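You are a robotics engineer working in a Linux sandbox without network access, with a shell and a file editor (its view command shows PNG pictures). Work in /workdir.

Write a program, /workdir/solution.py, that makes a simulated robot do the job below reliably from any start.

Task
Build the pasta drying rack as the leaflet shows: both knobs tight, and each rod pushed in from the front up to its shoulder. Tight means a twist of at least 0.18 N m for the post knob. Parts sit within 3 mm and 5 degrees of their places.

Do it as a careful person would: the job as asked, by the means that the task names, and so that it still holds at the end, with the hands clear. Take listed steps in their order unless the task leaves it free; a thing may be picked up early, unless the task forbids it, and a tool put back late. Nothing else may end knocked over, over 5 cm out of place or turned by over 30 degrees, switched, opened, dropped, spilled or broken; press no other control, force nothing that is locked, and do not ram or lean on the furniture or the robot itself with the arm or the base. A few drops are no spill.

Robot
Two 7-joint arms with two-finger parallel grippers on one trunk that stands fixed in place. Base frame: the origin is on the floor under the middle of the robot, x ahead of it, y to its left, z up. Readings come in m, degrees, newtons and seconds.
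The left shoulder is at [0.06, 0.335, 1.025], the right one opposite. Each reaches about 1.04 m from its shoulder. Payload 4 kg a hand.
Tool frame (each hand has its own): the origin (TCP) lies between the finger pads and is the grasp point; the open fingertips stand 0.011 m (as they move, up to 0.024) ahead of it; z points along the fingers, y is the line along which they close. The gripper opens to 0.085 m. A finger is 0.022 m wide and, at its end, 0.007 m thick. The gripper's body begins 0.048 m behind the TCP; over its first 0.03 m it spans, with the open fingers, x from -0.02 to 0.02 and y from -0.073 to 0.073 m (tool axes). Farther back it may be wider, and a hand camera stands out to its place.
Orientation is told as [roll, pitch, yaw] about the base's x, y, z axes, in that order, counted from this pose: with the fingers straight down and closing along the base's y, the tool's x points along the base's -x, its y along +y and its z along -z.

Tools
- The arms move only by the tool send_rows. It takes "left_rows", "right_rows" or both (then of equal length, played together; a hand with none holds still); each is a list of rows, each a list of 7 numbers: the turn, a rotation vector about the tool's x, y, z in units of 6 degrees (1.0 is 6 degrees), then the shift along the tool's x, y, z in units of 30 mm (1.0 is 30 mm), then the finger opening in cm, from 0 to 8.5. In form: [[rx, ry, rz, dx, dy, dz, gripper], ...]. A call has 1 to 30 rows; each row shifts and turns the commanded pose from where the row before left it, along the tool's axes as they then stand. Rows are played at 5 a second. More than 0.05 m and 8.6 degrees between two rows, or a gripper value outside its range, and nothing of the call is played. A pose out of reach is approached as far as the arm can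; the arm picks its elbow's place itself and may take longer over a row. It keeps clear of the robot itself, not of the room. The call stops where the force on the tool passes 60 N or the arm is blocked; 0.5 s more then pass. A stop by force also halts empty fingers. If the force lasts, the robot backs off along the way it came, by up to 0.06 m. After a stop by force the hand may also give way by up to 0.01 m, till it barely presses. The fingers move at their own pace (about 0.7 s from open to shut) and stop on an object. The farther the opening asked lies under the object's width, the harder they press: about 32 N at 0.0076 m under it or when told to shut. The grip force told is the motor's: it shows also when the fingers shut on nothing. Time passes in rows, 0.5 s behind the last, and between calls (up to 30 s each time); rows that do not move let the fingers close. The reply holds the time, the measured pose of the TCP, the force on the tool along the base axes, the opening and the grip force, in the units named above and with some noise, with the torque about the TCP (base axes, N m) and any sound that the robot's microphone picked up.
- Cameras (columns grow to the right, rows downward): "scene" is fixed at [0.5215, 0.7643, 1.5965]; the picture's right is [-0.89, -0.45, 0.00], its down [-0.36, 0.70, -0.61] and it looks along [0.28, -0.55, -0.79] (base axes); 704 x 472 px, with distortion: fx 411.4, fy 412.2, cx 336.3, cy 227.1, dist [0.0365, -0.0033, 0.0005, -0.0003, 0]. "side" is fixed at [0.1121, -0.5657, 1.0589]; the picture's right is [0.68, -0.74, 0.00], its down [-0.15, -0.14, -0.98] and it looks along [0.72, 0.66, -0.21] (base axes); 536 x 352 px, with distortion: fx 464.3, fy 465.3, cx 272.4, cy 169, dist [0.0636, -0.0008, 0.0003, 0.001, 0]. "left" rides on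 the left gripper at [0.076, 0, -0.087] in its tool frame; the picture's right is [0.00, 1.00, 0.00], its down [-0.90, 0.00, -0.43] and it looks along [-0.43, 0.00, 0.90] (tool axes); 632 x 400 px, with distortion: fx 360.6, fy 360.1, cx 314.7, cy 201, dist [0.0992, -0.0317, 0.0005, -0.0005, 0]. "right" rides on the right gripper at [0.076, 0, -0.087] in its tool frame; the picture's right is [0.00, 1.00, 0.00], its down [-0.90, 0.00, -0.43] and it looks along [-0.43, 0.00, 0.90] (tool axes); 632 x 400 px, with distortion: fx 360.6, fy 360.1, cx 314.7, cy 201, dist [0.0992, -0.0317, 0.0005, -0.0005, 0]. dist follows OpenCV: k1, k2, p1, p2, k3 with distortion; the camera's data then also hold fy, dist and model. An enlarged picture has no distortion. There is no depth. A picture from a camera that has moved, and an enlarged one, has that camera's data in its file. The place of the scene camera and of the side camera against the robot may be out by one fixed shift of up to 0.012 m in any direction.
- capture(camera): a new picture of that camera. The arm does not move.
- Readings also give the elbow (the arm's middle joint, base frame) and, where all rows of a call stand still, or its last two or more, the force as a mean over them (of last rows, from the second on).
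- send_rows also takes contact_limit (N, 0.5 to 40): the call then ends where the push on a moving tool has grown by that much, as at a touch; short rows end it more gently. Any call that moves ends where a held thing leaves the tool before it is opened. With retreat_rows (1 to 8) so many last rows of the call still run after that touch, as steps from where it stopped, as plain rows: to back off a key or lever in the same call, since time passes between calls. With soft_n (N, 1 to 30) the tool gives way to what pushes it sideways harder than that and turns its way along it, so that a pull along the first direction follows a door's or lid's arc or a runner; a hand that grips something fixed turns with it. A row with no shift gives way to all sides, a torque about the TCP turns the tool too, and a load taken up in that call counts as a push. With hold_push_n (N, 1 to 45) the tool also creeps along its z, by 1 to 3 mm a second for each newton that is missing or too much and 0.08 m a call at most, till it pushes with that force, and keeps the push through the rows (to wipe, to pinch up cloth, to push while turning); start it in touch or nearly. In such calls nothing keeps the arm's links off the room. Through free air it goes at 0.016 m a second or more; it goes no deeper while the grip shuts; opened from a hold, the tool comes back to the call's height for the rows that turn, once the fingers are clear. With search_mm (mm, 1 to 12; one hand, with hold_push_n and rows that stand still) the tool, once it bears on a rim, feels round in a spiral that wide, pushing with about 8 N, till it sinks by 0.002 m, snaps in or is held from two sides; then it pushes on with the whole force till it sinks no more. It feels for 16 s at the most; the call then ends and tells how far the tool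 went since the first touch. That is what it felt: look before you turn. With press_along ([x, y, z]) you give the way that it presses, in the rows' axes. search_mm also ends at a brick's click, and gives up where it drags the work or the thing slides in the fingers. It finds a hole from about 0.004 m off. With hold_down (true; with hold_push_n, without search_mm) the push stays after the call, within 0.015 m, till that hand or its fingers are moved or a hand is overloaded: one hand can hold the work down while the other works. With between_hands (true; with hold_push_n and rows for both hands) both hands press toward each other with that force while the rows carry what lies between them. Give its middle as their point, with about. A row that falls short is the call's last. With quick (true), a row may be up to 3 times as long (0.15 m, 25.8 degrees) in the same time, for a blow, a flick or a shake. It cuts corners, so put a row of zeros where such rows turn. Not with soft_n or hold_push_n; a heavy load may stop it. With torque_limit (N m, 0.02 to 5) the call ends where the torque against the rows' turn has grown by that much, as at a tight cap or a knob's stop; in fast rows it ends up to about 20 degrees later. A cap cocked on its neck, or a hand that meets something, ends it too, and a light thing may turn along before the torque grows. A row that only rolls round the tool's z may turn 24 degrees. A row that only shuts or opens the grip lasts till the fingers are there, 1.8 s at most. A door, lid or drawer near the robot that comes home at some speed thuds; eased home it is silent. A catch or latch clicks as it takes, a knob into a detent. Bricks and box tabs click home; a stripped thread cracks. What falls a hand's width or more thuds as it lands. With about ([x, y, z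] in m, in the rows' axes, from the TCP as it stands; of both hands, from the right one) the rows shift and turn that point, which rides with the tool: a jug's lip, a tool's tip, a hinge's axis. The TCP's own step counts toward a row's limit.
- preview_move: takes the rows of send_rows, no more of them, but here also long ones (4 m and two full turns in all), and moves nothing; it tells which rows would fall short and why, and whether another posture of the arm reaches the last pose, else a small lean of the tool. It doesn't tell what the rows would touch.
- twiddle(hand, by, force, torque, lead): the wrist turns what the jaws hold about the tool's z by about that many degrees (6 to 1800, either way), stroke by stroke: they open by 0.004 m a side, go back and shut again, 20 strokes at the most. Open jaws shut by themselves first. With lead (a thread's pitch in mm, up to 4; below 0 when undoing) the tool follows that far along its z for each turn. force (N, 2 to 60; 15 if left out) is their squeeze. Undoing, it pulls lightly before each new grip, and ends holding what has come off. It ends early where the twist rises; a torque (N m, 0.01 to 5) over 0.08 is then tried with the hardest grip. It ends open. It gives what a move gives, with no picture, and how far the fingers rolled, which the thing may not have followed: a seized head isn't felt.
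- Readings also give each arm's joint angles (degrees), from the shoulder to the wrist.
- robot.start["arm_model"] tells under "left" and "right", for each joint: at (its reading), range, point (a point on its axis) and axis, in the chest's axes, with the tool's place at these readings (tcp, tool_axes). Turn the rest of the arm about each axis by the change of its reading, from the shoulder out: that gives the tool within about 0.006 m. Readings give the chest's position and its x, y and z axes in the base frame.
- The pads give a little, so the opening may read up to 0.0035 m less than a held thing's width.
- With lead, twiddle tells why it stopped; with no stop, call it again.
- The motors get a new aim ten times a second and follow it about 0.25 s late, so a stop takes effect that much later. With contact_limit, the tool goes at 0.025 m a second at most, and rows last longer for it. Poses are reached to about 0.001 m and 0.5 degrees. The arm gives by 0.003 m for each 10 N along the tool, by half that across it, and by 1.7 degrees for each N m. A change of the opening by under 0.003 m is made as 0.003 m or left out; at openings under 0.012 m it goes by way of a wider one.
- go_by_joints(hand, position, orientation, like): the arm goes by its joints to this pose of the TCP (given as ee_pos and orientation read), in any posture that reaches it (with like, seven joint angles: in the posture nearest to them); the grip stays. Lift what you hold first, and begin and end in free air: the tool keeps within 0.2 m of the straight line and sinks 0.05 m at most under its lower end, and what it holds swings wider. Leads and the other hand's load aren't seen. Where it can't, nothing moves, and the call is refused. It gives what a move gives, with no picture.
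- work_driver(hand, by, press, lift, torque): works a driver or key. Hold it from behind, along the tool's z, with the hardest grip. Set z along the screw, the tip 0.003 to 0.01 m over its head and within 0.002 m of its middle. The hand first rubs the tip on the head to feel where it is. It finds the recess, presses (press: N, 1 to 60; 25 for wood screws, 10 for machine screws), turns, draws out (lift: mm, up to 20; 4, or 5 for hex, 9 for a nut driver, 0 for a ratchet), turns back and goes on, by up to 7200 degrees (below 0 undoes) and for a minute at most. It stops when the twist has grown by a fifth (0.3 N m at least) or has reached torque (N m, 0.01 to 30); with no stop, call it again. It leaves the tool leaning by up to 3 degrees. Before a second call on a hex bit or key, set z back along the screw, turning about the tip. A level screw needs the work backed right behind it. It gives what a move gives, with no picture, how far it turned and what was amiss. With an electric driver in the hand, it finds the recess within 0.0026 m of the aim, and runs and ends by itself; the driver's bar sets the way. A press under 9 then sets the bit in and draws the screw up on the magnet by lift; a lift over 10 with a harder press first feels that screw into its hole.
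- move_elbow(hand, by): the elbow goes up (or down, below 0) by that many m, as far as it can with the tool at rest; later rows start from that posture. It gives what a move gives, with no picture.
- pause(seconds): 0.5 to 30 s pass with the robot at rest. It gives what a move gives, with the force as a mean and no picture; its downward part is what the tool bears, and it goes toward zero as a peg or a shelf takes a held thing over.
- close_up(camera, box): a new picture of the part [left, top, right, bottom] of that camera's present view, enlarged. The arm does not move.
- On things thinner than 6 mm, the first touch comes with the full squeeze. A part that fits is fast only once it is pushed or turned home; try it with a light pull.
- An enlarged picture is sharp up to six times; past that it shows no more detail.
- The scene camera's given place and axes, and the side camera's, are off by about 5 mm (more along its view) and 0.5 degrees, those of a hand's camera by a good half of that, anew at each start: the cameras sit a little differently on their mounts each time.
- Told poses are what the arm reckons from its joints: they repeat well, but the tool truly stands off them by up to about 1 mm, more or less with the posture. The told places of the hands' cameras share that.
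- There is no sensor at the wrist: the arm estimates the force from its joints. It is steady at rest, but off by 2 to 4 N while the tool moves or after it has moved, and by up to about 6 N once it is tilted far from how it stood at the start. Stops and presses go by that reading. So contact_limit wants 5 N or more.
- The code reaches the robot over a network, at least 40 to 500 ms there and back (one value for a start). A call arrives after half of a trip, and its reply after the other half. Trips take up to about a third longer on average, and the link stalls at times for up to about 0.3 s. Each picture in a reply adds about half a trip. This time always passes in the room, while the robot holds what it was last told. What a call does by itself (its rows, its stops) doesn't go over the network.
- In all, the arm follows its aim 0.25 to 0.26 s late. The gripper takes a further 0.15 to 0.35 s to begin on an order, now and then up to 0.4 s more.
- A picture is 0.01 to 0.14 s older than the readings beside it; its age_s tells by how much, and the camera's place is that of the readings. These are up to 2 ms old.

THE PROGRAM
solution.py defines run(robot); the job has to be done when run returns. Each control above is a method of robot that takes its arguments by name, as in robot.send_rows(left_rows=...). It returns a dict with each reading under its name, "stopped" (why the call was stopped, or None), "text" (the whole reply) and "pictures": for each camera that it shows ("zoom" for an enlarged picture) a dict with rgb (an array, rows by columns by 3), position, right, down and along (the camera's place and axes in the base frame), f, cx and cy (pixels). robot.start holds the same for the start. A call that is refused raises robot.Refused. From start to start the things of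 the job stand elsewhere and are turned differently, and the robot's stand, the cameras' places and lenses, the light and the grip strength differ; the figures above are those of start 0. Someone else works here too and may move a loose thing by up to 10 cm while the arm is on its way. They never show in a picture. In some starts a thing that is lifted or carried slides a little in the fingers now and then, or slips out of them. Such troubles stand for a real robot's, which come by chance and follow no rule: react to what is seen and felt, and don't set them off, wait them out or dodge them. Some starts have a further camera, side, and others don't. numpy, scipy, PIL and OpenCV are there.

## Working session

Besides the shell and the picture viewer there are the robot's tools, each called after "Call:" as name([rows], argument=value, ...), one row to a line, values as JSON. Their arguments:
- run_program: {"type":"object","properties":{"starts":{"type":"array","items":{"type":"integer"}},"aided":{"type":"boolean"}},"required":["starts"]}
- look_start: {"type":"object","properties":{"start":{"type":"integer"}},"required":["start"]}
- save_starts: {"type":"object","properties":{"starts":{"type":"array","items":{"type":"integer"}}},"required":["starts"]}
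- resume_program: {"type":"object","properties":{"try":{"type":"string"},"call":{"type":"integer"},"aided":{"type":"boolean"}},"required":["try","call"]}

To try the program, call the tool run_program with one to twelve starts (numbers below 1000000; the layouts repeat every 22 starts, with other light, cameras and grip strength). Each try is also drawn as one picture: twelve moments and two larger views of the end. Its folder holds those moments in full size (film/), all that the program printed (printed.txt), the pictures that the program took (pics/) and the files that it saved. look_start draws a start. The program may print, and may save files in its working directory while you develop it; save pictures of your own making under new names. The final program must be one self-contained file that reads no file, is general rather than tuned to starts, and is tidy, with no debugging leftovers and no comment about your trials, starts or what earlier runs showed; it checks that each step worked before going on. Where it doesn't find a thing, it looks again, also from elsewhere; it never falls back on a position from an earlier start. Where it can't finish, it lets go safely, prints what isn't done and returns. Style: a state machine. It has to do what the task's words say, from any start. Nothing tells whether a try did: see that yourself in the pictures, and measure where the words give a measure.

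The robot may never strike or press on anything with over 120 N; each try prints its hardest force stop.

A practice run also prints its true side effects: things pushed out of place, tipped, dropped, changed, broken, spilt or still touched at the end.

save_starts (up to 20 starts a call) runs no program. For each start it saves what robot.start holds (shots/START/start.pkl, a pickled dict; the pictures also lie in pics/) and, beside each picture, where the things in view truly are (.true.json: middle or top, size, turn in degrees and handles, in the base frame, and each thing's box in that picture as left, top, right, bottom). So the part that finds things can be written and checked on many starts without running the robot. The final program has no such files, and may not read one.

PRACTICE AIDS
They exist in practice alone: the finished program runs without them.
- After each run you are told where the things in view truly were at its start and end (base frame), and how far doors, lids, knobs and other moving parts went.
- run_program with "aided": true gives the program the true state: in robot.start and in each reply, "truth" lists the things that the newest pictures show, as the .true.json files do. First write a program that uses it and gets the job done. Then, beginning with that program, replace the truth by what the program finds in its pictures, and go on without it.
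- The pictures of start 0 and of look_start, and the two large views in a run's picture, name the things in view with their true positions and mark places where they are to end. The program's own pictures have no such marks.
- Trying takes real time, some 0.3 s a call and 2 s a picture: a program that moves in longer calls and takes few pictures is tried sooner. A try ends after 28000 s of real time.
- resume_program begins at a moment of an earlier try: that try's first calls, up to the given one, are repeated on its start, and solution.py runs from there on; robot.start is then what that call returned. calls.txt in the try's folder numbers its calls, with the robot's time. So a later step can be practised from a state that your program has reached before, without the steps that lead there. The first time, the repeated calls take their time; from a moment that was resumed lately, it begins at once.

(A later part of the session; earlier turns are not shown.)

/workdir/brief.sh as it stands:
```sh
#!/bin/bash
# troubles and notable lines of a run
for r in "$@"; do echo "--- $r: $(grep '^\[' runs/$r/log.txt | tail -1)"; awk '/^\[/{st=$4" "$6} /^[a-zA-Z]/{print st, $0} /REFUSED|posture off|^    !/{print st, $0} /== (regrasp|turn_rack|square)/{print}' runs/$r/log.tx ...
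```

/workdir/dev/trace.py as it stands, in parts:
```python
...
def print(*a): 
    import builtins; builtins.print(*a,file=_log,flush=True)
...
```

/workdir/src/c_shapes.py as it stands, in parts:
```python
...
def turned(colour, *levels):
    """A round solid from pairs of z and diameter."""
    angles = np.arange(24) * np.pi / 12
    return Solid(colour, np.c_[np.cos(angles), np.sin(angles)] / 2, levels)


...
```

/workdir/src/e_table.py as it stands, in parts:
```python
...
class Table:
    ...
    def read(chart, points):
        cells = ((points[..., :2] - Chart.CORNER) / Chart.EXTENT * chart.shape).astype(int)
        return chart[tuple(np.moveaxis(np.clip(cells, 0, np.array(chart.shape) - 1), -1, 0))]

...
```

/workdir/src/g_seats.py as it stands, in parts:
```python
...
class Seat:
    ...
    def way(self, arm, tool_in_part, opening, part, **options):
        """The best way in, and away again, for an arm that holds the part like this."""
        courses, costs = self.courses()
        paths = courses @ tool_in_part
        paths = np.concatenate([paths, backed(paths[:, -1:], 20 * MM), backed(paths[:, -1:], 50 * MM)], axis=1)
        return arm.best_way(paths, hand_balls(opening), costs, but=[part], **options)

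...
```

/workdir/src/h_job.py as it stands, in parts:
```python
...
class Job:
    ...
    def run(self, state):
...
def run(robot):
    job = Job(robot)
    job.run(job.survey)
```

Call:
run_program(starts=[63,60,49,30,31,33,34,39,65])

```text
start 63: the program ran to its end; ended at 1879 s after 835 calls; force stops 0; side effects: none; picture: runs/039_start63/film.png
truly, at the start (base frame, m): pasta rack foot middle [0.682, 0.154, 0.755], turned -102.0 degrees; rack post middle [0.644, 0.465, 0.752], turned -91.0 degrees; rack post middle [0.696, 0.549, 0.752], turned -95.0 degrees; cross beam middle [0.717, 0.403, 0.754], turned -179.0 degrees; drying rod middle [0.662, -0.122, 0.764], turned -107.0 degrees; drying rod middle [0.651, -0.157, 0.764], turned -107.0 degrees; drying rod middle [0.64, -0.191, 0.764], turned -107.0 degrees; drying rod middle [0.63, -0.225, 0.764], turned -107.0 degrees; drying rod middle [0.619, -0.26, 0.764], turned -107.0 degrees; drying rod middle [0.608, -0.294, 0.764], turned -107.0 degrees; post knob middle [0.541, 0.296, 0.757], turned -73.0 degrees; post knob middle [0.501, 0.092, 0.757], turned -124.0 degrees; rod rest middle [0.63, -0.206, 0.752], turned -107.0 degrees
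truly, at the end (base frame, m): pasta rack foot middle [0.682, 0.154, 0.755], turned -102.0 degrees; rack post middle [0.654, 0.016, 0.874], turned 166.0 degrees; rack post middle [0.712, 0.291, 0.874], turned -105.0 degrees; cross beam middle [0.683, 0.154, 0.974], turned 78.0 degrees; drying rod middle [0.708, 0.251, 0.974], turned -100.0 degrees; drying rod middle [0.699, 0.212, 0.974], turned -99.0 degrees; drying rod middle [0.691, 0.172, 0.974], turned -99.0 degrees; drying rod middle [0.683, 0.133, 0.974], turned -100.0 degrees; drying rod middle [0.675, 0.094, 0.974], turned -102.0 degrees; drying rod middle [0.667, 0.055, 0.974], turned -98.0 degrees; post knob middle [0.712, 0.291, 1.006], turned -128.0 degrees; post knob middle [0.654, 0.016, 1.006], turned -176.0 degrees

start 60: the program ran to its end; ended at 1864 s after 838 calls; force stops 0; side effects: none; picture: runs/039_start60/film.png
truly, at the start (base frame, m): pasta rack foot middle [0.773, 0.189, 0.755], turned -99.0 degrees; rack post middle [0.712, 0.525, 0.752], turned -92.0 degrees; rack post middle [0.771, 0.614, 0.752], turned -81.0 degrees; cross beam middle [0.707, 0.433, 0.754], turned -9.0 degrees; drying rod middle [0.676, -0.027, 0.764], turned -90.0 degrees; drying rod middle [0.676, -0.063, 0.764], turned -90.0 degrees; drying rod middle [0.676, -0.099, 0.764], turned -90.0 degrees; drying rod middle [0.675, -0.135, 0.764], turned -90.0 degrees; drying rod middle [0.675, -0.171, 0.764], turned -90.0 degrees; drying rod middle [0.656, -0.272, 0.747], turned -98.0 degrees; post knob middle [0.548, 0.193, 0.757], turned -91.0 degrees; post knob middle [0.642, 0.215, 0.757], turned 36.0 degrees; rod rest middle [0.671, -0.116, 0.752], turned -91.0 degrees
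truly, at the end (base frame, m): pasta rack foot middle [0.773, 0.189, 0.755], turned -99.0 degrees; rack post middle [0.751, 0.051, 0.874], turned -102.0 degrees; rack post middle [0.795, 0.327, 0.874], turned -102.0 degrees; cross beam middle [0.773, 0.189, 0.974], turned -99.0 degrees; drying rod middle [0.792, 0.287, 0.974], turned -97.0 degrees; drying rod middle [0.787, 0.248, 0.974], turned -97.0 degrees; drying rod middle [0.781, 0.208, 0.974], turned -98.0 degrees; drying rod middle [0.775, 0.169, 0.974], turned -98.0 degrees; drying rod middle [0.768, 0.129, 0.974], turned -99.0 degrees; drying rod middle [0.763, 0.09, 0.974], turned -97.0 degrees; post knob middle [0.795, 0.327, 1.005], turned -153.0 degrees; post knob middle [0.752, 0.051, 1.006], turned 48.0 degrees

start 49: the program ran to its end; ended at 1646 s after 830 calls; force stops 0; side effects: none; picture: runs/039_start49/film.png
truly, at the start (base frame, m): pasta rack foot middle [0.704, 0.107, 0.755], turned 0.0 degrees; rack post middle [0.761, 0.45, 0.752], turned -81.0 degrees; rack post middle [0.65, 0.555, 0.752], turned -83.0 degrees; cross beam middle [0.642, 0.381, 0.754], turned -180.0 degrees; drying rod middle [0.665, -0.051, 0.747], turned -90.0 degrees; drying rod middle [0.742, -0.171, 0.764], turned -110.0 degrees; drying rod middle [0.729, -0.204, 0.764], turned -110.0 degrees; drying rod middle [0.717, -0.238, 0.764], turned -110.0 degrees; drying rod middle [0.705, -0.272, 0.764], turned -110.0 degrees; drying rod middle [0.693, -0.306, 0.764], turned -110.0 degrees; post knob middle [0.609, 0.311, 0.757], turned -35.0 degrees; post knob middle [0.589, 0.201, 0.757], turned -87.0 degrees; rod rest middle [0.719, -0.219, 0.752], turned -110.0 degrees
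truly, at the end (base frame, m): pasta rack foot middle [0.704, 0.107, 0.755], turned 0.0 degrees; rack post middle [0.844, 0.107, 0.873], turned -93.0 degrees; rack post middle [0.563, 0.108, 0.874], turned 176.0 degrees; cross beam middle [0.704, 0.108, 0.974], turned 180.0 degrees; drying rod middle [0.605, 0.113, 0.974], turned -1.0 degrees; drying rod middle [0.645, 0.113, 0.974], turned 0.0 degrees; drying rod middle [0.684, 0.113, 0.974], turned -1.0 degrees; drying rod middle [0.724, 0.113, 0.974], turned -1.0 degrees; drying rod middle [0.764, 0.113, 0.974], turned -1.0 degrees; drying rod middle [0.804, 0.112, 0.974], turned -2.0 degrees; post knob middle [0.563, 0.108, 1.005], turned -114.0 degrees; post knob middle [0.844, 0.107, 1.005], turned -33.0 degrees

start 30: the program ran to its end; ended at 1477 s after 806 calls; force stops 0; side effects: none; picture: runs/039_start30/film.png
truly, at the start (base frame, m): pasta rack foot middle [0.67, -0.011, 0.755], turned -95.0 degrees; rack post middle [0.622, 0.309, 0.752], turned -84.0 degrees; rack post middle [0.559, 0.384, 0.752], turned -93.0 degrees; cross beam middle [0.612, 0.251, 0.754], turned 0.0 degrees; drying rod middle [0.524, -0.234, 0.764], turned -90.0 degrees; drying rod middle [0.525, -0.27, 0.764], turned -90.0 degrees; drying rod middle [0.525, -0.306, 0.764], turned -90.0 degrees; drying rod middle [0.525, -0.342, 0.764], turned -90.0 degrees; drying rod middle [0.525, -0.378, 0.764], turned -90.0 degrees; drying rod middle [0.594, -0.526, 0.747], turned 140.0 degrees; post knob middle [0.549, 0.13, 0.757], turned -117.0 degrees; post knob middle [0.51, 0.029, 0.757], turned 5.0 degrees; rod rest middle [0.52, -0.323, 0.752], turned -90.0 degrees; leaflet middle [0.921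, 0.059, 0.873], turned -99.0 degrees
truly, at the end (base frame, m): pasta rack foot middle [0.67, -0.011, 0.755], turned -95.0 degrees; rack post middle [0.658, -0.151, 0.874], turned 172.0 degrees; rack post middle [0.682, 0.129, 0.874], turned 172.0 degrees; cross beam middle [0.669, -0.011, 0.974], turned 85.0 degrees; drying rod middle [0.683, 0.088, 0.974], turned -93.0 degrees; drying rod middle [0.679, 0.049, 0.974], turned -93.0 degrees; drying rod middle [0.675, 0.008, 0.974], turned -94.0 degrees; drying rod middle [0.672, -0.031, 0.974], turned -93.0 degrees; drying rod middle [0.669, -0.071, 0.974], turned -95.0 degrees; drying rod middle [0.665, -0.111, 0.974], turned -95.0 degrees; post knob middle [0.682, 0.129, 1.006], turned -158.0 degrees; post knob middle [0.658, -0.151, 1.005], turned -68.0 degrees; rod rest middle [0.52, -0.326, 0.752], turned -89.0 degrees

start 31: the program ran to its end; ended at 1645 s after 854 calls; force stops 0; side effects: none; picture: runs/039_start31/film.png
truly, at the start (base frame, m): pasta rack foot middle [0.755, 0.113, 0.755], turned -96.0 degrees; rack post middle [0.779, 0.406, 0.752], turned -87.0 degrees; rack post middle [0.809, 0.478, 0.752], turned -93.0 degrees; cross beam middle [0.703, 0.331, 0.754], turned -3.0 degrees; drying rod middle [0.615, -0.121, 0.764], turned -79.0 degrees; drying rod middle [0.622, -0.156, 0.764], turned -79.0 degrees; drying rod middle [0.629, -0.192, 0.764], turned -79.0 degrees; drying rod middle [0.636, -0.227, 0.764], turned -79.0 degrees; drying rod middle [0.644, -0.262, 0.764], turned -79.0 degrees; drying rod middle [0.616, -0.347, 0.747], turned 111.0 degrees; post knob middle [0.6, 0.193, 0.757], turned -91.0 degrees; post knob middle [0.589, 0.111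, 0.757], turned 33.0 degrees; rod rest middle [0.628, -0.209, 0.752], turned -79.0 degrees
truly, at the end (base frame, m): pasta rack foot middle [0.755, 0.113, 0.755], turned -96.0 degrees; rack post middle [0.741, -0.027, 0.873], turned -99.0 degrees; rack post middle [0.77, 0.252, 0.873], turned -99.0 degrees; cross beam middle [0.755, 0.113, 0.974], turned -96.0 degrees; drying rod middle [0.769, 0.212, 0.974], turned -94.0 degrees; drying rod middle [0.765, 0.173, 0.974], turned -93.0 degrees; drying rod middle [0.761, 0.133, 0.974], turned -94.0 degrees; drying rod middle [0.757, 0.093, 0.974], turned -94.0 degrees; drying rod middle [0.753, 0.053, 0.974], turned -92.0 degrees; drying rod middle [0.749, 0.014, 0.974], turned -89.0 degrees; post knob middle [0.77, 0.252, 1.005], turned -143.0 degrees; post knob middle [0.741, -0.027, 1.005], turned -32.0 degrees

start 33: the program ran to its end; ended at 1472 s after 825 calls; force stops 0; side effects: none; picture: runs/039_start33/film.png
truly, at the start (base frame, m): pasta rack foot middle [0.676, 0.033, 0.755], turned 99.0 degrees; rack post middle [0.589, 0.353, 0.752], turned -92.0 degrees; rack post middle [0.581, 0.44, 0.752], turned -93.0 degrees; cross beam middle [0.597, 0.277, 0.754], turned -4.0 degrees; drying rod middle [0.634, -0.222, 0.764], turned -98.0 degrees; drying rod middle [0.629, -0.258, 0.764], turned -98.0 degrees; drying rod middle [0.624, -0.294, 0.764], turned -98.0 degrees; drying rod middle [0.619, -0.329, 0.764], turned -98.0 degrees; drying rod middle [0.614, -0.365, 0.764], turned -98.0 degrees; drying rod middle [0.609, -0.401, 0.764], turned -98.0 degrees; post knob middle [0.445, 0.146, 0.757], turned -39.0 degrees; post knob middle [0.499, 0.142, 0.757],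 turned -85.0 degrees; rod rest middle [0.617, -0.31, 0.752], turned -98.0 degrees
truly, at the end (base frame, m): pasta rack foot middle [0.676, 0.033, 0.755], turned 99.0 degrees; rack post middle [0.697, -0.105, 0.873], turned -174.0 degrees; rack post middle [0.654, 0.171, 0.873], turned -175.0 degrees; cross beam middle [0.676, 0.033, 0.974], turned -81.0 degrees; drying rod middle [0.664, 0.133, 0.974], turned -80.0 degrees; drying rod middle [0.67, 0.094, 0.974], turned -78.0 degrees; drying rod middle [0.677, 0.054, 0.974], turned -79.0 degrees; drying rod middle [0.683, 0.014, 0.974], turned -79.0 degrees; drying rod middle [0.69, -0.025, 0.974], turned -79.0 degrees; drying rod middle [0.696, -0.065, 0.974], turned -79.0 degrees; post knob middle [0.654, 0.171, 1.005], turned -94.0 degrees; post knob middle [0.697, -0.105, 1.005], turned -173.0 degrees; rod rest middle [0.616, -0.314, 0.752], turned -97.0 degrees

start 34: the program ran to its end; ended at 1571 s after 849 calls; force stops 0; side effects: none; picture: runs/039_start34/film.png
truly, at the start (base frame, m): pasta rack foot middle [0.722, 0.073, 0.755], turned 96.0 degrees; rack post middle [0.66, 0.361, 0.752], turned -98.0 degrees; rack post middle [0.664, 0.434, 0.752], turned -95.0 degrees; cross beam middle [0.682, 0.286, 0.754], turned 0.0 degrees; drying rod middle [0.695, -0.165, 0.764], turned -102.0 degrees; drying rod middle [0.688, -0.2, 0.764], turned -102.0 degrees; drying rod middle [0.681, -0.235, 0.764], turned -102.0 degrees; drying rod middle [0.673, -0.271, 0.764], turned -102.0 degrees; drying rod middle [0.666, -0.306, 0.764], turned -102.0 degrees; drying rod middle [0.669, -0.413, 0.747], turned -97.0 degrees; post knob middle [0.608, 0.209, 0.757], turned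 -65.0 degrees; post knob middle [0.548, 0.044, 0.757], turned 139.0 degrees; rod rest middle [0.672, -0.251, 0.752], turned -102.0 degrees
truly, at the end (base frame, m): pasta rack foot middle [0.722, 0.073, 0.755], turned 96.0 degrees; rack post middle [0.736, -0.066, 0.873], turned -176.0 degrees; rack post middle [0.708, 0.212, 0.873], turned -178.0 degrees; cross beam middle [0.722, 0.073, 0.974], turned -84.0 degrees; drying rod middle [0.714, 0.173, 0.974], turned -82.0 degrees; drying rod middle [0.719, 0.133, 0.974], turned -82.0 degrees; drying rod middle [0.723, 0.093, 0.974], turned -83.0 degrees; drying rod middle [0.728, 0.054, 0.974], turned -83.0 degrees; drying rod middle [0.732, 0.014, 0.974], turned -85.0 degrees; drying rod middle [0.737, -0.026, 0.974], turned -86.0 degrees; post knob middle [0.708, 0.212, 1.005], turned -109.0 degrees; post knob middle [0.736, -0.066, 1.005], turned 80.0 degrees

start 39: the program ran to its end; ended at 1669 s after 894 calls; force stops 0; side effects: none; picture: runs/039_start39/film.png
truly, at the start (base frame, m): pasta rack foot middle [0.759, 0.072, 0.755], turned 68.0 degrees; rack post middle [0.718, 0.357, 0.752], turned -96.0 degrees; rack post middle [0.692, 0.418, 0.752], turned -92.0 degrees; cross beam middle [0.683, 0.293, 0.754], turned -2.0 degrees; drying rod middle [0.659, -0.199, 0.764], turned -124.0 degrees; drying rod middle [0.639, -0.228, 0.764], turned -124.0 degrees; drying rod middle [0.619, -0.258, 0.764], turned -124.0 degrees; drying rod middle [0.598, -0.288, 0.764], turned -124.0 degrees; drying rod middle [0.578, -0.317, 0.764], turned -124.0 degrees; drying rod middle [0.611, -0.438, 0.747], turned 87.0 degrees; post knob middle [0.583, 0.193, 0.757], turned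 -80.0 degrees; post knob middle [0.521, 0.031, 0.757], turned -49.0 degrees; rod rest middle [0.605, -0.269, 0.752], turned -124.0 degrees
truly, at the end (base frame, m): pasta rack foot middle [0.759, 0.072, 0.755], turned 68.0 degrees; rack post middle [0.707, -0.058, 0.873], turned -115.0 degrees; rack post middle [0.811, 0.202, 0.873], turned -114.0 degrees; cross beam middle [0.759, 0.073, 0.974], turned 68.0 degrees; drying rod middle [0.799, 0.164, 0.974], turned -110.0 degrees; drying rod middle [0.785, 0.127, 0.974], turned -110.0 degrees; drying rod middle [0.77, 0.089, 0.974], turned -111.0 degrees; drying rod middle [0.755, 0.052, 0.974], turned -111.0 degrees; drying rod middle [0.74, 0.015, 0.974], turned -109.0 degrees; drying rod middle [0.726, -0.021, 0.974], turned -111.0 degrees; post knob middle [0.811, 0.202, 1.005], turned -161.0 degrees; post knob middle [0.707, -0.058, 1.005], turned -91.0 degrees; rod rest middle [0.605, -0.269, 0.752], turned -124.0 degrees

start 65: the program ran to its end; ended at 1530 s after 861 calls; force stops 0; side effects: none; picture: runs/039_start65/film.png
truly, at the start (base frame, m): pasta rack foot middle [0.812, 0.137, 0.755], turned 90.0 degrees; rack post middle [0.703, 0.459, 0.752], turned -80.0 degrees; rack post middle [0.66, 0.551, 0.752], turned -93.0 degrees; cross beam middle [0.676, 0.388, 0.754], turned 180.0 degrees; drying rod middle [0.614, -0.083, 0.764], turned -72.0 degrees; drying rod middle [0.624, -0.118, 0.764], turned -72.0 degrees; drying rod middle [0.635, -0.152, 0.764], turned -72.0 degrees; drying rod middle [0.646, -0.186, 0.764], turned -72.0 degrees; drying rod middle [0.657, -0.221, 0.764], turned -72.0 degrees; drying rod middle [0.668, -0.255, 0.764], turned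 -72.0 degrees; post knob middle [0.701, 0.204, 0.757], turned -81.0 degrees; post knob middle [0.628, 0.106, 0.757], turned 129.0 degrees; rod rest middle [0.636, -0.17, 0.752], turned -72.0 degrees
truly, at the end (base frame, m): pasta rack foot middle [0.812, 0.137, 0.755], turned 90.0 degrees; rack post middle [0.812, -0.002, 0.874], turned -93.0 degrees; rack post middle [0.814, 0.277, 0.874], turned -93.0 degrees; cross beam middle [0.813, 0.138, 0.974], turned 90.0 degrees; drying rod middle [0.818, 0.238, 0.974], turned -87.0 degrees; drying rod middle [0.818, 0.197, 0.974], turned -88.0 degrees; drying rod middle [0.818, 0.158, 0.974], turned -91.0 degrees; drying rod middle [0.818, 0.118, 0.974], turned -89.0 degrees; drying rod middle [0.817, 0.078, 0.974], turned -89.0 degrees; drying rod middle [0.817, 0.038, 0.974], turned -90.0 degrees; post knob middle [0.815, 0.277, 1.006], turned -130.0 degrees; post knob middle [0.813, -0.002, 1.006], turned 136.0 degrees
```

```bash
cd /workdir; ./brief.sh $(ls runs | grep ^039) | cut -c1-125; cat dev/turned.py | cut -c1-260
```

```text
--- 039_start30: [1465s cpu 92] #86 call 800 == finish 
#8 72 left post: the post has slipped out of the left hand
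#17 150     REFUSED gaps [172.1 251.1] 168 [ 50.  70. -32.  51. -97. -64.  82.] [ 24.  57. -29.  53. -61.   2.  79.]
#17 150 beam: go_by_joints was refused: it found no way there; nothing moved
#19 150     REFUSED gaps [172.1 251.1] 168 [ 50.  70. -32.  51. -97. -64.  82.] [ 24.  57. -29.  53. -61.   2.  79.]
#19 150 beam: go_by_joints was refused: it found no way there; nothing moved
#21 150     REFUSED gaps [172.1 251.1] 168 [ 50.  70. -32.  51. -97. -64.  82.] [ 24.  57. -29.  53. -61.   2.  79.]
#21 150 beam: go_by_joints was refused: it found no way there; nothing moved
#86 800 The rack is built.
--- 039_start31: [1639s cpu 66] #88 call 853 == finish 
[195s cpu 30] #10 call 82 == regrasp left post
[272s cpu 33] #19 call 126 == regrasp beam
[1511s cpu 60] #79 call 788 == regrasp rod 6
#88 853 The rack is built.
--- 039_start33: [1461s cpu 60] #81 call 823 == finish 
#81 823 The rack is built.
--- 039_start34: [1559s cpu 73] #86 call 847 == finish 
#65 699     ! right send_rows ['stopped in row 4 (right hand): the force on the tool changed by as much as was asked; the com
#65 699 rod 4: the rod does not go into its hole
#86 847 The rack is built.
--- 039_start39: [1664s cpu 64] #83 call 893 == finish 
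#49 622     ! left send_rows ['stopped in row 8 (left hand): the force on the tool changed by as much as was asked; the comma
#83 893 The rack is built.
--- 039_start49: [1640s cpu 75] #81 call 829 == finish 
#2 41 right post: the fingers did not get the post
#81 829 The rack is built.
--- 039_start60: [1858s cpu 74] #82 call 837 == finish 
[221s cpu 26] #10 call 82 == regrasp left post
[319s cpu 29] #19 call 129 == regrasp beam
#82 837 The rack is built.
--- 039_start63: [1866s cpu 111] #86 call 832 == finish 
#15 118 beam: the beam has slipped out of the left hand
#25 210     REFUSED gaps [73.5 86. ] 58 [ 45.  48.   0.  83.  96. -21. -33.] [ 77.  60.  -4.  40. 101.  21. -58.]
#54 584     ! left send_rows ['stopped in row 5 (left hand): the force on the tool changed by as much as was asked; the comma
#54 584 rod 2: the rod does not go into its hole
#86 832 The rack is built.
--- 039_start65: [1519s cpu 58] #81 call 859 == finish 
[231s cpu 28] #16 call 108 == regrasp beam
#81 859 The rack is built.
exec(open('dev/common.py').read())
import re
END={'035_start58':[(.827,.195,56),(.868,-.082,-156)],'035_start66':[(.925,.001,-162),(.885,.278,-60)],'035_start40':[(.851,.32,85),(.842,.04,-136)],'035_start23':[(.89,.256,-50),(.741,.019,146)],'035_start35':[(.851,.178,-22),(.791,-.096,-141)],'035_start43':
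for run,ends in END.items():
    s=open(f'runs/{run}/log.txt').read();L=int(run.split('start')[1])%22
    for side in('left','right'):
        b=re.search(rf'#(\d+) call \d+ == bring {side} knob',s);r=re.search(rf'#(\d+) call (\d+) == release {side} knob',s)
        if not r: continue
        i=re.search(rf'#{int(r.group(1))-1} call (\d+)',s)
        A=loadjob(run,int(b.group(1))).arm.load.pose;J=loadjob(run,int(r.group(1)));B=J.arm.load.pose
        e=[e for e in ends if norm(B[:2,3]-e[:2])<.02]
        if not e: continue
        o=min((o for o in TRUTH[L] if o['name']=='post knob'),key=lambda o:norm(o['centre'][:2]-A[:2,3]))
        d=np.degrees(difference(B,A)[5])
        print(run,side,'turned mod 360:',round((o['yaw']+d-e[0][2]+180)%360-180),'calls in insert',int(r.group(2))-int(i.group(1)),'arc',J.seat.ARCS[J.way.index//24])
```

```bash
cd /workdir && cat > ends.sh <<'P'
#!/bin/bash
# last inspection of each run: angle (and short) of each part
for r in "$@"; do echo -n "$r: "; grep "    home" runs/$r/log.txt | tail -11 | sed -E 's/.*\[ *(\S+) +(\S+) +([0-9.]+).*/\1\/\2\/\3/' | tr '\n' ' '; echo; done
P
chmod +x ends.sh; ./ends.sh $(ls runs | grep ^039); grep -h twists runs/039*/log.txt | cut -c12-80 | grep "] " | tr '\n' ';'; echo; awk '/#63 /,/#68 /' runs/039_start34/log.txt | cut -c1-190 | grep -v "begin\|gap"; awk '/#53 /,/#55 /' runs/039_start63/log.txt | cut -c1-190 | grep -v "begin\|gap"
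```

```text
039_start30: 0.2/0.2/0.5 0.1/1.6/0.3 0.2/0.7/0.2 -0.1/0.7/0.1 -0.5/1.5/0.1 0.5/1.2/2.4 0.5/1./2.6 0.6/1./2.9 0.2/0.9/2.5 0.4/1.1/3.1 0.8/0.8/2.5 
039_start31: 0.1/0.8/0.6 -0.4/0.8/0.6 0.2/0.6/0.2 -0.2/1./0.4 -0.5/0.4/0.1 1.2/1./2.5 1.1/0.8/3.4 0.9/0.7/2.6 0.7/0.8/2.4 0.6/0.9/2.4 0.5/0.5/2.4 
039_start33: -0.2/0.7/1. -0.1/1.7/0.6 -0.2/0.5/0.4 -0.5/1.3/0.1 -0.5/0.7/0.2 0.9/1./2.6 0.8/0.7/2.5 0.6/0.6/2.3 0.7/0.7/2.6 0.6/0.8/2.7 0.5/0.8/2.7 
039_start34: -0.1/0.8/1. -0.6/0.3/0.2 -0.7/0.7/0.5 -0.5/0.7/0.1 1.8/1.1/2.7 1.4/0.9/2.7 1.1/1.1/3.1 0.8/0.7/2.8 0.6/0.9/3.2 0.7/1./3.4 1.2/1.3/2.7 
039_start39: 0.1/0.3/0.4 0.2/1.4/0.4 -0.3/0.2/0.1 -0.4/1.1/0.2 -0.6/0.6/0.2 1./0.7/2.5 0.9/0.5/3. 0.6/0.6/2.4 0.4/0.5/2.4 0.3/0.7/2.4 0.3/0.6/2.4 
039_start49: -0./0.3/0.1 -0.2/1.1/0.1 0.4/1./0.1 -0.3/0.9/0.3 -0.3/1.7/0.2 0.7/0.6/2.5 0.7/0.7/2.5 0.6/0.7/2.7 0.4/0.6/2.5 0.2/0.6/2.7 0.4/0.6/2.4 
039_start60: -0.5/0.3/0.8 -0./1./0.7 -0.1/0.3/0.3 -0.6/0.6/0.2 -0.7/0.6/0.6 0.9/0.6/2.3 0.9/0.8/2.3 0.6/0.7/2.4 0.8/0.9/2.4 0.8/0.8/2.8 0.3/0.8/2.3 
039_start63: 0./0.8/0.4 0.5/0.9/0.6 0.3/0.3/0.2 -0.5/0.6/0.2 -0.7/1.7/0.5 0.8/1./2.7 0.8/0.7/3.2 0.8/0.7/3.1 0.4/0.8/2.4 0.9/0.9/2.6 0.3/0.8/2.8 
039_start65: -0.7/0.6/0.9 -0.2/0.3/0.8 -0.4/0.5/0.1 -0.3/0.8/0.3 -0.2/0.6/0.7 0.9/0.5/3.1 0.7/0.4/2.6 0.7/1.1/2.1 0.7/1./2. 0.5/0.9/2.3 0.6/0.6/1.8 
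[34.4N] 29 37 20 41;[34.0N] -13;[34.0N] 9 7 26 22 30;[42.0N] 0 -7 19 6 -4 40 38 30;[42.0N] 4 16 -3 11 25 8 45;[42.0N] 20 18 28;[35.5N] 10 28 39 36;[35.5N] 1 -3 6 20 14 15;[35.5N] 15 -5 18 15 32 19;[35.5N] 20 29 19 14 21 43;[26.7N] -0 4 5 -3 28 40 37;[26.4N] -1 17 10 25 19;[26.4N] 19 -0 16 10 -5 26 12 20;[26.4N] 15 9 23;[23.5N] 27 21 34;[23.5N] 15 24;[23.2N] 4 2 -2 19 -2 20 20 12 21;[23.2N] 23 1 7 16 13 29;[23.2N] -8 20 31;[30.5N] 14 26 44 34;[30.6N] 40 14 15 29;[0.1N] 19 35;[32.3N] 22 26 24 26;[32.3N] 10 7 31 34 44;[29.3N] 30 22 15 37;[29.4N] 18 31;[29.4N] 2 20 18 25 25 50;[28.5N] 29 21 29 10 31;[28.5N] -7 12 12 21 12 3 27;[28.5N] 1 17 2 28 10 28;
[1330s cpu 48] #63 call 688 == bring rod 4
[1335s cpu 48] #64 call 690 == line_up rod 4
    load65 0.88 [ 1.9  0.5 -2.3] [-0.   1.   0.1]
    fit66 rod 0.87 [ 0.4 -0.4  0.8] [ 0.  -0.1 -0.2] | beam 0.75 [-0.2  1.2 -0.1] [-0.1 -0.   0. ]
[1345s cpu 49] #65 call 699 == insert rod 4
    ! right send_rows ['stopped in row 4 (right hand): the force on the tool changed by as much as was asked; the commanded pose now l'] [-0.2, 0.8, -1.7]
    fit67 rod 0.84 [-0.7  0.2 -0.3] [ 0.  0. -0.] | beam 0.43 [5.5 0.9 0. ] [0.  0.  0.1]
    glance [135.9   1.4   0.4]
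rod 4: the rod does not go into its hole
[1354s cpu 49] #66 call 707 == recover rod 4
[1354s cpu 49] #67 call 707 == bring rod 4
[1355s cpu 49] #68 call 708 == line_up rod 4
[1356s cpu 56] #53 call 573 == line_up rod 2
    load52 0.84 [-0.8 -0.8  1.4] [ 0.1 -1.9 -0.2]
    fit53 rod 0.84 [0.1 0.3 0.4] [ 0.1 -0.   0.1] | beam 0.91 [-0.3 -1.6  0. ] [-0.   0.   0.1]
[1380s cpu 57] #54 call 584 == insert rod 2
    ! left send_rows ['stopped in row 5 (left hand): the force on the tool changed by as much as was asked; the commanded pose now li'] [-2.2, 0.4, -1.0]
    fit54 rod 0.84 [-0.4  0.2  0.2] [-0.3 -1.3 -0.1] | beam 0.80 [ 5.3 -1.1 -0.1] [-0.  0. -0.]
    glance [135.7   2.9   0.8]
rod 2: the rod does not go into its hole
[1394s cpu 57] #55 call 592 == recover rod 2
```

View /workdir/runs/039_start49/film.png

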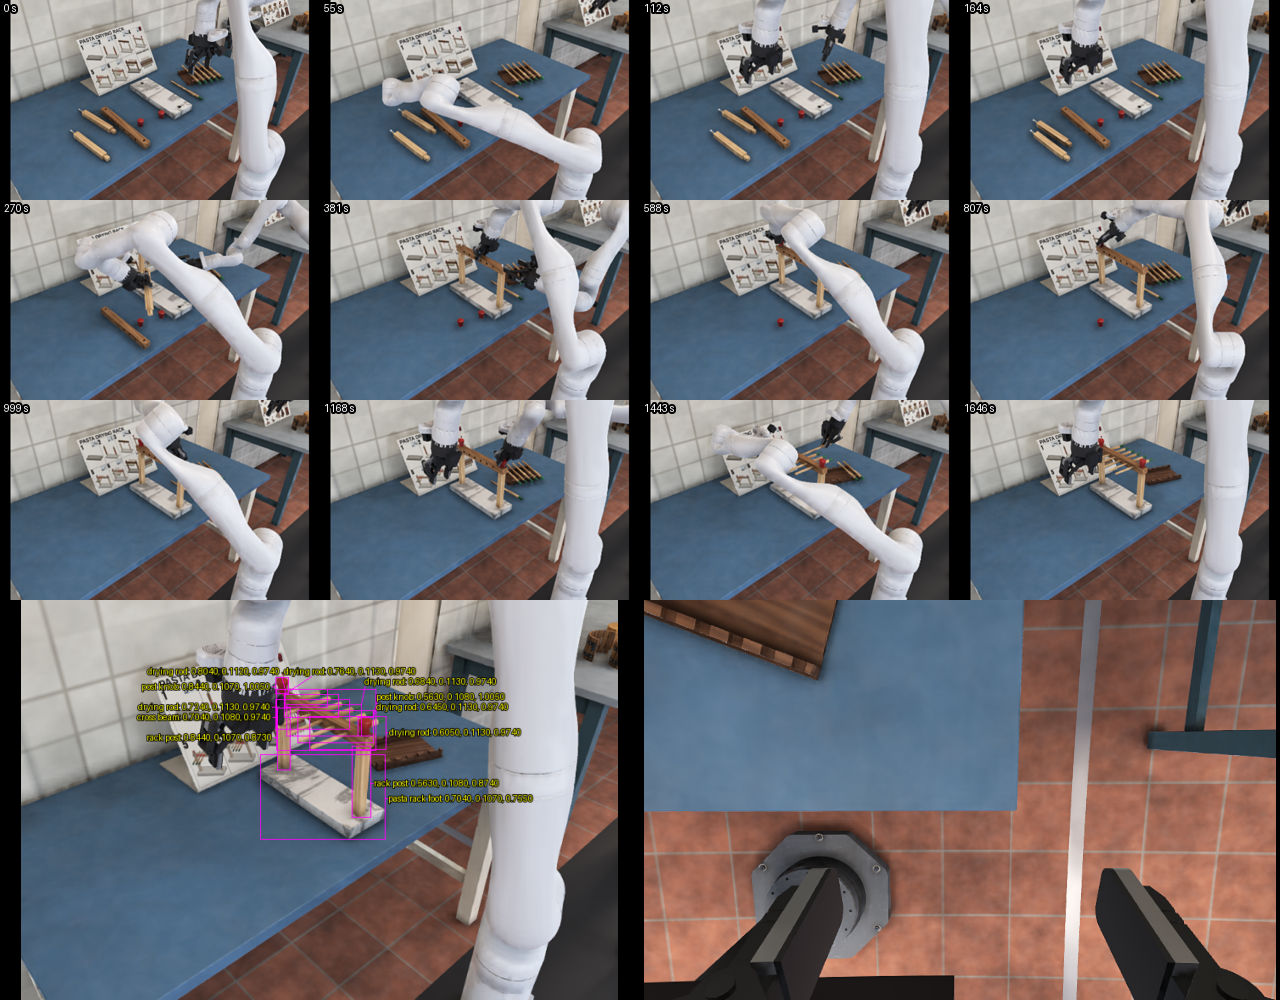

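```bash
cd /workdir && python3 - <<'P'
s=open('dev/turned.py').read().split('\n')
s[2]="END=eval(open('/tmp/end.txt').read())"
s='\n'.join(s).replace("print(run,side,'turned mod 360:',round((o['yaw']+d-e[0][2]+180)%360-180),'calls in insert',int(r.group(2))-int(i.group(1)),'arc',J.seat.ARCS[J.way.index//24])","print(run[9:],side[0],round((o['yaw']+d-e[0][2]+180)%360-180),f'({J.arm.strength:.0f}N)',end='; ')")
open('dev/turned.py','w').write(s)
open('/tmp/end.txt','w').write("""{'038_start32':[(.734,.263,-134),(.709,-.015,-3)],'038_start42':[(.581,.009,27),(.86,.003,-78)],'038_start29':[(.656,.201,-93),(.744,-.066,-60)],'038_start46':[(.767,.323,171),(.723,.047,65)],
'039_start63':[(.712,.291,-128),(.654,.016,-176)],'039_start60':[(.795,.327,-153),(.752,.051,48)],'039_start49':[(.563,.108,-114),(.844,.107,-33)],'039_start30':[(.682,.129,-158),(.658,-.151,-68)],'039_start31':[(.77,.252,-143),(.741,-.027,-32)],
'039_start33':[(.654,.171,-94),(.697,-.105,-173)],'039_start34':[(.708,.212,-109),(.736,-.066,80)],'039_start39':[(.811,.202,-161),(.707,-.058,-91)],'039_start65':[(.815,.277,-130),(.813,-.002,136)]}""")
P
python3 dev/turned.py; echo; grep -n "TIGHT" src/*.py; sed -n '/^class Shape/,$p' src/c_shapes.py
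```

```text
32 l 34 (34N); 32 r 34 (34N); 42 l 25 (34N); 42 r 28 (34N); 29 l 10 (28N); 29 r 25 (28N); 46 l 26 (31N); 46 r 34 (30N); 63 l 13 (29N); 63 r 25 (29N); 60 l 23 (32N); 60 r 23 (32N); 49 l 34 (31N); 49 r 21 (30N); 30 l 21 (34N); 30 r 37 (34N); 31 l 30 (42N); 31 r 29 (42N); 33 l 34 (36N); 33 r 37 (35N); 34 l 36 (26N); 34 r 19 (26N); 39 l 30 (22N); 39 r 20 (23N); 65 l 19 (28N); 65 r 23 (28N); 
src/c_shapes.py:125:TIGHT = 0.18 + 0.04                             # N m, with a margin for the reading
src/h_job.py:451:                seat.firm_strokes += arm.twist_let_go(axis, self.grasp.opening) > TIGHT
class Shape:
    """A kind of part. Stances are its poses on a level top; contrast is how well its outline shows."""

    def __init__(self, name, count, solids, stances, symmetries, holes=(), grasps=(), contrast=1.0):
        self.name, self.count, self.solids, self.holes, self.grasps = name, count, solids, list(holes), grasps
        self.symmetries, self.contrast = np.array(symmetries), contrast
        self.corners = np.vstack([solid.corners for solid in solids])
        self.middle = (self.corners.min(axis=0) + self.corners.max(axis=0)) / 2
        self.stances = []
        for stance in stances:
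            stance = stance @ pose(-self.middle)
            self.stances.append(pose(-carry(stance, self.corners)[:, 2].min() * Z) @ stance)
        self.balls = np.array([np.r_[solid.middle + share * (solid.half[2] - solid.half[0] / 2) * Z, solid.half[0]]
                               for solid in solids for share in np.linspace(-1, 1, int(solid.half[2] / 0.01) + 2)])

    def lies(self):
        """The poses that are hard to tell apart from above."""
        return [turn(Z, heading) @ stance for stance in self.stances
                for heading in (range(0, 360, 30) if self is KNOB and abs(stance[2, 2]) < 0.5
                                else (0, 180) if self is POST else (0,))]


def spins(count):
    return np.array([turn(Z, 360 * k / count) for k in range(count)])


UPRIGHT = np.eye(4)
LYING = turn(Y, 90) @ turn(Z, 180)
POST_SPOTS = (140, -140)
ROD_SPOTS = (100, 60, 20, -20, -60, -100)
TENON, POST_HEIGHT, STUD, BEAM_HEIGHT, BEAM_WIDTH, KNOB_HEAD, ROD_THIN, ROD_THICK = 22, 190, 39, 28, 30, 25.5, 135, 95
THREAD_LEAD = 1.25 * MM
TIGHT = 0.18 + 0.04                             # N m, with a margin for the reading

FOOT = Shape("foot", 1, [block("marble", 120, 340, -30, 0)], [UPRIGHT], spins(2),
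             holes=[Hole(y * Y, Z, 17, square=True) for y in POST_SPOTS])
REST = Shape("rod rest", 1,
             [block("walnut", 140, 210, 0, 10)] + [block("walnut", 12, 210, 10, 25, centre=(x, 0)) for x in (60, -60)],
             [UPRIGHT], spins(2), contrast=0.4)
POST = Shape("post", 2,
             [block("beech", 24, 24, 0, POST_HEIGHT, bevel=0.8), block("beech", 16, 16, -TENON, 0),
              turned("steel", (POST_HEIGHT, 8), (POST_HEIGHT + STUD, 8))],
             [LYING], spins(4),
             grasps=[grasp_across(24, gape, at, slant, 9, abs(at - 105) / 100 + abs(slant + 20) / 50 + 4 / gape)
                     for gape in (16, 8) for at in (75, 105, 135) for slant in (-35, -20, -10, 0, 25)])
BEAM = Shape("beam", 1, [block("oak", BEAM_HEIGHT, BEAM_WIDTH, -160, 160)],
             [LYING, LYING @ turn(Z, 90)], [UPRIGHT] + [turn(axis, 180) for axis in (X, Y, Z)],
             holes=[Hole(s * BEAM_HEIGHT / 2 * X + z * Z, s * X, 9.4) for s in (1, -1) for z in POST_SPOTS]
             + [Hole(s * BEAM_WIDTH / 2 * Y + z * Z, s * Y, 10.4) for s in (1, -1) for z in ROD_SPOTS],
             grasps=[grasp_across(width, 16, at, slant, 11, abs(at) / 50 + abs(slant) / 100, spin)
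                     for width, spin in ((BEAM_WIDTH, 0), (BEAM_HEIGHT, 90))
                     for at in (0, -55, 55) for slant in (-45, -25, 0, 25, 45)])
KNOB = Shape("knob", 2,
             [turned("red", (15.7, 21.7), (21, 30), (30, 30), (35, 17)), turned("red", (0, 21.7), (15.7, 21.7))],
             [UPRIGHT, turn(X, 180), LYING], spins(24),
             grasps=[grasp_across(29.3, gape, KNOB_HEAD, slant, bite, abs(slant + 35) / 50 + 4 / gape + 8 / bite)
                     for gape in (18, 9) for slant in (-60, -45, -35, -27, 0) for bite in (19, 12)]
             + [grasp_across(29.3, gape, KNOB_HEAD, slant, bite, 4 - slant / 50 + 4 / gape, final=False)
                for gape in (18, 9) for slant, bite in ((80, 11.7), (60, 10.3))])
ROD = Shape("rod", 6,
            [turned("beech", (0, 10), (ROD_THIN - 10, 10), (ROD_THIN, 6)), turned("beech", (-70, 14), (0, 14)),
             turned("green", (-ROD_THICK, 14), (-70, 14))],
            [LYING], spins(24),
            grasps=[grasp_across(14, gape, at, slant, bite, abs(at + 22) / 80 + abs(slant - 15) / 60 + 3 / gape
                                 + 4 / bite + flipped / 4, flipped=flipped)
                    for gape in (13, 7) for at in (-22, -70) for slant in (-20, 0, 20, 40) for bite in (10, 5)
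                    for flipped in (False, True)]
            + [grasp_across(10, 9, at, slant, 5, 2 + at / 100, flipped=flipped, final=False)
               for at in (20, 50, 80, 110) for slant in (-20, 0, 20) for flipped in (False, True)])
SHAPES = (FOOT, REST, BEAM, POST, KNOB, ROD)


class Part:
    """One thing of the job, and where it is believed to be."""

    def __init__(self, shape, frame):
        self.shape, self.pose = shape, frame
        self.fitted = False

    @property
    def middle(self):
        return carry(self.pose, self.shape.middle)

    def like(self, other):
        """Of the poses that look the same as the present one, that nearest to another pose."""
        return min(self.pose @ self.shape.symmetries, key=lambda frame: norm(frame - other))

    def distance(self, points):
        """How far points are from the part; 0 or less inside it."""
        local = carry(inv(self.pose), points)
        result = np.inf
        for solid in self.shape.solids:
            beyond = np.abs(local - solid.middle) - solid.half
            sideways = norm(np.maximum(beyond[..., :2] + solid.roundness, 0), axis=-1) - solid.roundness
            result = np.minimum(result, np.hypot(np.maximum(sideways, 0), np.maximum(beyond[..., 2], 0)))
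        return result
```

```bash
cd /workdir && cat src/b_kin.py; sed -n '1,/^class Shape/p' src/c_shapes.py; python3 -m pyflakes --version
```

```text
# ---------------------------------------------------------------- the shape of an arm

WIDE_OPEN = 85 * MM
PAD = 12 * MM * Z                               # about where the pads bear on a thing, in the tool frame
CAMERA = pose((76 * MM, 0, -87 * MM)) @ turn(Y, -25.5) @ turn(Z, 90)


def fingertip(opening):
    """How far the fingertips stand ahead of the grasp point."""
    return np.interp(opening / MM, (0, 20, 40, 60, 85), (24, 23.7, 22, 18.5, 11)) * MM


def hand_balls(opening):
    """Balls (x, y, z, radius) in the tool frame that stand for a hand."""
    half, tip = opening / MM / 2, fingertip(opening) / MM
    finger = [(x, half + y, tip - back, 0) for x in (-11, 0, 11) for back in (0, 9, 19, 28, 38)
              for y in (0, 13 if back else 8)]
    finger += [(0, half + 10, tip - 50, 13), (0, half + 22, tip - 52, 13)]
    finger += [(0, y, z, 20) for y in (14, 42 + half / 3) for z in (-64, -84)] + [(56, 22, -153, 30)]
    trunk = [(0, 0, -108, 38), (0, 0, -140, 40), (-40, 0, -102, 24), (82, 0, -100, 22), (55, 0, -108, 18),
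             (0, 0, -180, 40), (0, 0, -220, 40), (0, 0, -260, 44), (0, 0, -310, 56)]
    return np.vstack([finger, np.multiply(finger, (1, -1, 1, 1)), trunk]) * MM


def rotations(axis, radians):
    """Many rotations about the y axis (1) or the z axis (2)."""
    i, j = (axis + 1) % 3, (axis + 2) % 3
    result = np.zeros(np.shape(radians) + (3, 3))
    result[..., axis, axis] = 1
    result[..., i, i] = result[..., j, j] = np.cos(radians)
    result[..., j, i] = np.sin(radians)
    result[..., i, j] = -result[..., j, i]
    return result


class Linkage:
    """An arm taken as a ball shoulder, an elbow and a ball wrist. A posture is seven joint angles."""

    SWIVELS = np.radians(np.arange(-40, 81, 10))

    def __init__(self, model, chest):
        points = carry(chest, model["point"] + [model["tcp"]])
        self.shoulder = points[1]
        self.lengths = norm(np.diff(points[1::2], axis=0), axis=1)
        self.side = np.sign(self.shoulder[1])
        self.signs = np.array([-self.side, 1, self.side, 1, self.side, 1, self.side])
        self.limits = np.array(model["range"]).T

    def forward(self, postures):
        """Tool poses and elbows for postures."""
        angles = np.radians(np.asarray(postures) * self.signs)
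        axes, points = np.eye(3), [self.shoulder]
        for k, length in enumerate(self.lengths):
            axes = axes @ rotations(2, angles[..., 2 * k]) @ rotations(1, angles[..., 2 * k + 1])
            points.append(points[-1] + length * axes[..., 2])
        tools = np.zeros(angles.shape[:-1] + (4, 4))
        tools[..., :3, :3] = axes @ rotations(2, angles[..., 6] + np.pi)
        tools[..., :3, 3], tools[..., 3, 3] = points[-1], 1
        return tools, points[1]

    def postures(self, tools):
        """For each tool pose one posture per elbow swivel and wrist flip; out of reach, the elbow is straight."""
        tools = np.asarray(tools)[..., None, :, :]
        upper, fore, hand = self.lengths
        wrist = tools[..., :3, 3] - hand * tools[..., :3, 2] - self.shoulder
        span = np.clip(norm(wrist, axis=-1), 0.15, upper + fore - 1e-9)
        bend = np.arccos((span ** 2 - upper ** 2 - fore ** 2) / (2 * upper * fore))
        spread = np.arctan2(fore * np.sin(bend), upper + fore * np.cos(bend))[..., None]
        line = unit(wrist)
        above = unit(Z - line[..., 2:] * line)
        swivel = self.SWIVELS[:, None]
        elbow = np.cos(spread) * line + np.sin(spread) * (
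            np.cos(swivel) * above + np.sin(swivel) * self.side * np.cross(above, line))
        a1, a2 = np.arctan2(elbow[..., 1], elbow[..., 0]), np.arccos(elbow[..., 2])
        axes = rotations(2, a1) @ rotations(1, a2)
        a3 = np.arctan2(dot(axes[..., 1], line), dot(axes[..., 0], line))
        a4 = np.broadcast_to(bend, a3.shape)
        rest = np.swapaxes(axes @ rotations(2, a3) @ rotations(1, a4), -1, -2) @ tools[..., :3, :3]
        a6 = np.arccos(np.clip(rest[..., 2, 2], -1, 1))
        flips = [np.stack([a1, a2, a3, a4, np.arctan2(s * rest[..., 1, 2], s * rest[..., 0, 2]), s * a6,
                           np.arctan2(-s * rest[..., 2, 1], s * rest[..., 2, 0])], axis=-1) for s in (1, -1)]
        return np.degrees(np.concatenate(flips, axis=-2)) * self.signs

    def strain(self, postures):
        """How awkward postures are: about 0 at ease, infinite at a joint's end or at full stretch."""
        room = np.minimum(postures - self.limits[0], self.limits[1] - postures)
        room[..., 3] = np.minimum(room[..., 3], (postures[..., 3] - 12) * 0.8)
        tight = np.sum(np.clip(1 - room / 28, 0, 1) ** 2, axis=-1) * 3
        twisted = np.sum(((postures[..., 0::2] + (0, 10, 0, 0)) / (150, 110, 200, 300)) ** 2, axis=-1)
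        straight_wrist = np.clip(1 - np.abs(postures[..., 5]) / 25, 0, 1) * 0.4
        return np.where(room.min(axis=-1) > 6, tight + twisted + straight_wrist, np.inf)

    def follow(self, paths):
        """Postures at the poses of each path, and the strain of following it with one swivel and flip."""
        postures = self.postures(paths)
        leaps = np.abs(np.diff(postures, axis=-3)).max(axis=(-1, -3), initial=0)
        return postures, np.where(leaps < 50, self.strain(postures).max(axis=-2) + (leaps / 70) ** 2, np.inf)

    def balls(self, postures, in_tool):
        """The given balls of the tool frame and those of the links, in the base frame, for each posture."""
        tools, elbows = self.forward(np.atleast_2d(postures))
        wrists = tools[:, :3, 3] - self.lengths[2] * tools[:, :3, 2]
        links = [elbows + share * (wrists - elbows) for share in (0, 0.2, 0.4, 0.6, 0.8)]
        centres = in_tool[:, :3] @ np.swapaxes(tools[:, :3, :3], 1, 2) + tools[:, None, :3, 3]
        return np.concatenate([centres, np.stack(links, axis=1)], axis=1), np.r_[in_tool[:, 3], 0.07, [0.055] * 4]
# ---------------------------------------------------------------- the parts (sizes in mm)

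class Solid:
    """A convex piece of a part: a cross-section drawn along z, scaled at each level."""

    def __init__(self, colour, section, levels, centre=(0, 0), bevel=0.0):
        rings = np.array([np.c_[section * scale + centre, np.full(len(section), z)] for z, scale in levels]) * MM
        following = np.roll(rings, -1, axis=1)
        sides = unit(np.cross(following[:-1] - rings[:-1], rings[1:] - rings[:-1]))
        cap = np.broadcast_to(Z, sides[:1].shape)
        faces = np.concatenate([-cap, sides, cap])
        edges = np.concatenate([np.stack(group, axis=2).reshape(-1, 4, 3) for group in (
            (rings, following, faces[:-1], faces[1:]), (rings[:-1], rings[1:], sides, np.roll(sides, 1, axis=1)))])
        counts = np.ceil(norm(edges[:, 1] - edges[:, 0], axis=1) / (4 * MM)).astype(int)
        shares = np.concatenate([(np.arange(n) + 0.5) / n for n in counts])[:, None]
        edges = np.repeat(edges, counts, axis=0)
        self.colour, self.bevel, self.corners = colour, bevel * MM, rings.reshape(-1, 3)
        self.edge_points = edges[:, 0] + shares * (edges[:, 1] - edges[:, 0])
        self.edge_ways, self.edge_faces = unit(edges[:, 1] - edges[:, 0]), edges[:, 2:]
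        self.normals = np.vstack([sides.reshape(-1, 3), Z, -Z])
        self.offsets = (self.normals @ self.corners.T).max(axis=1)
        self.half = np.ptp(self.corners, axis=0) / 2
        self.middle = self.corners.min(axis=0) + self.half
        self.roundness = self.half[0] if len(section) > 4 else 0.0

    def outline(self, eye):
        """Points of the outline seen from eye, with its direction and its outward normal there.

        A flat face shows no colour of its own at a glancing angle, so its far edge is left out.
        """
        sight = unit(self.edge_points - eye)
        facing = -dot(self.edge_faces, sight[:, None])
        on = np.prod(facing, axis=1) < 0
        if not self.roundness:
            on &= (facing.max(axis=1) > 0.24) | (facing.max(axis=1) < 0.015)
        corner = self.edge_faces[on].sum(axis=1)
        outward = unit(np.cross(self.edge_ways[on], sight[on]))
        outward *= np.sign(dot(outward, corner))[:, None]
        return self.edge_points[on] + self.bevel * (outward - corner), self.edge_ways[on], outward

    def entry(self, eye, points):
        """Where the rays from eye enter the solid, as a share of the way to the points; infinite for a miss."""
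        result = np.full(len(points), np.inf)
        rays = points - eye
        close = norm(np.cross(unit(rays), self.middle - eye), axis=1) < norm(self.half)
        rates = rays[close] @ self.normals.T + 1e-12
        shares = (self.offsets - self.normals @ eye) / rates
        first, last = np.where(rates < 0, shares, 0).max(axis=1), np.where(rates > 0, shares, np.inf).min(axis=1)
        result[close] = np.where(first < last, first, np.inf)
        return result


class Hole:
    """The rim of a round or square hole in a face."""

    colour = "hole"

    def __init__(self, middle, face, size, square=False):
        across = np.roll(face, 1)
        angles = (np.arange(16) // 4 * 4 if square else np.arange(16))[:, None] * np.pi / 8
        self.face = face
        self.outward = np.cos(angles) * across + np.sin(angles) * np.cross(face, across)
        self.ways = np.cross(face, self.outward)
        along = (np.arange(16) % 4 - 1.5)[:, None] * 0.4 * square
        self.points = (middle + size / 2 * (self.outward + along * self.ways)) * MM

    def outline(self, eye):
        on = unit(eye - self.points) @ self.face > 0.4
        return self.points[on], self.ways[on], self.outward[on]


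def block(colour, x, y, low, high, **more):
    return Solid(colour, np.array([(x, y), (-x, y), (-x, -y), (x, -y)]) / 2, [(low, 1), (high, 1)], **more)


def turned(colour, *levels):
    """A round solid from pairs of z and diameter."""
    angles = np.arange(24) * np.pi / 12
    return Solid(colour, np.c_[np.cos(angles), np.sin(angles)] / 2, levels)


# tool is the tool's pose in the part's frame; a grasp that is not final only serves to move the part.
Grasp = namedtuple("Grasp", "tool width opening cost final")


def grasp_across(width, gape, at, slant, bite, cost=0.0, spin=0, flipped=False, final=True):
    """A grasp across a part's z axis. The fingers slant toward +z and reach bite beyond the axis."""
    depth = fingertip(width * MM) - (bite - 11 * abs(np.sin(np.radians(slant)))) / np.cos(np.radians(slant)) * MM
    tool = turn(Z, spin) @ pose(at * MM * Z) @ turn(Y, slant - 90) @ pose(-depth * Z) @ turn(Z, 180 * flipped)
    return Grasp(tool, width * MM, (width + gape) * MM, cost, final)
class Shape:
python3.13: No module named pyflakes
```

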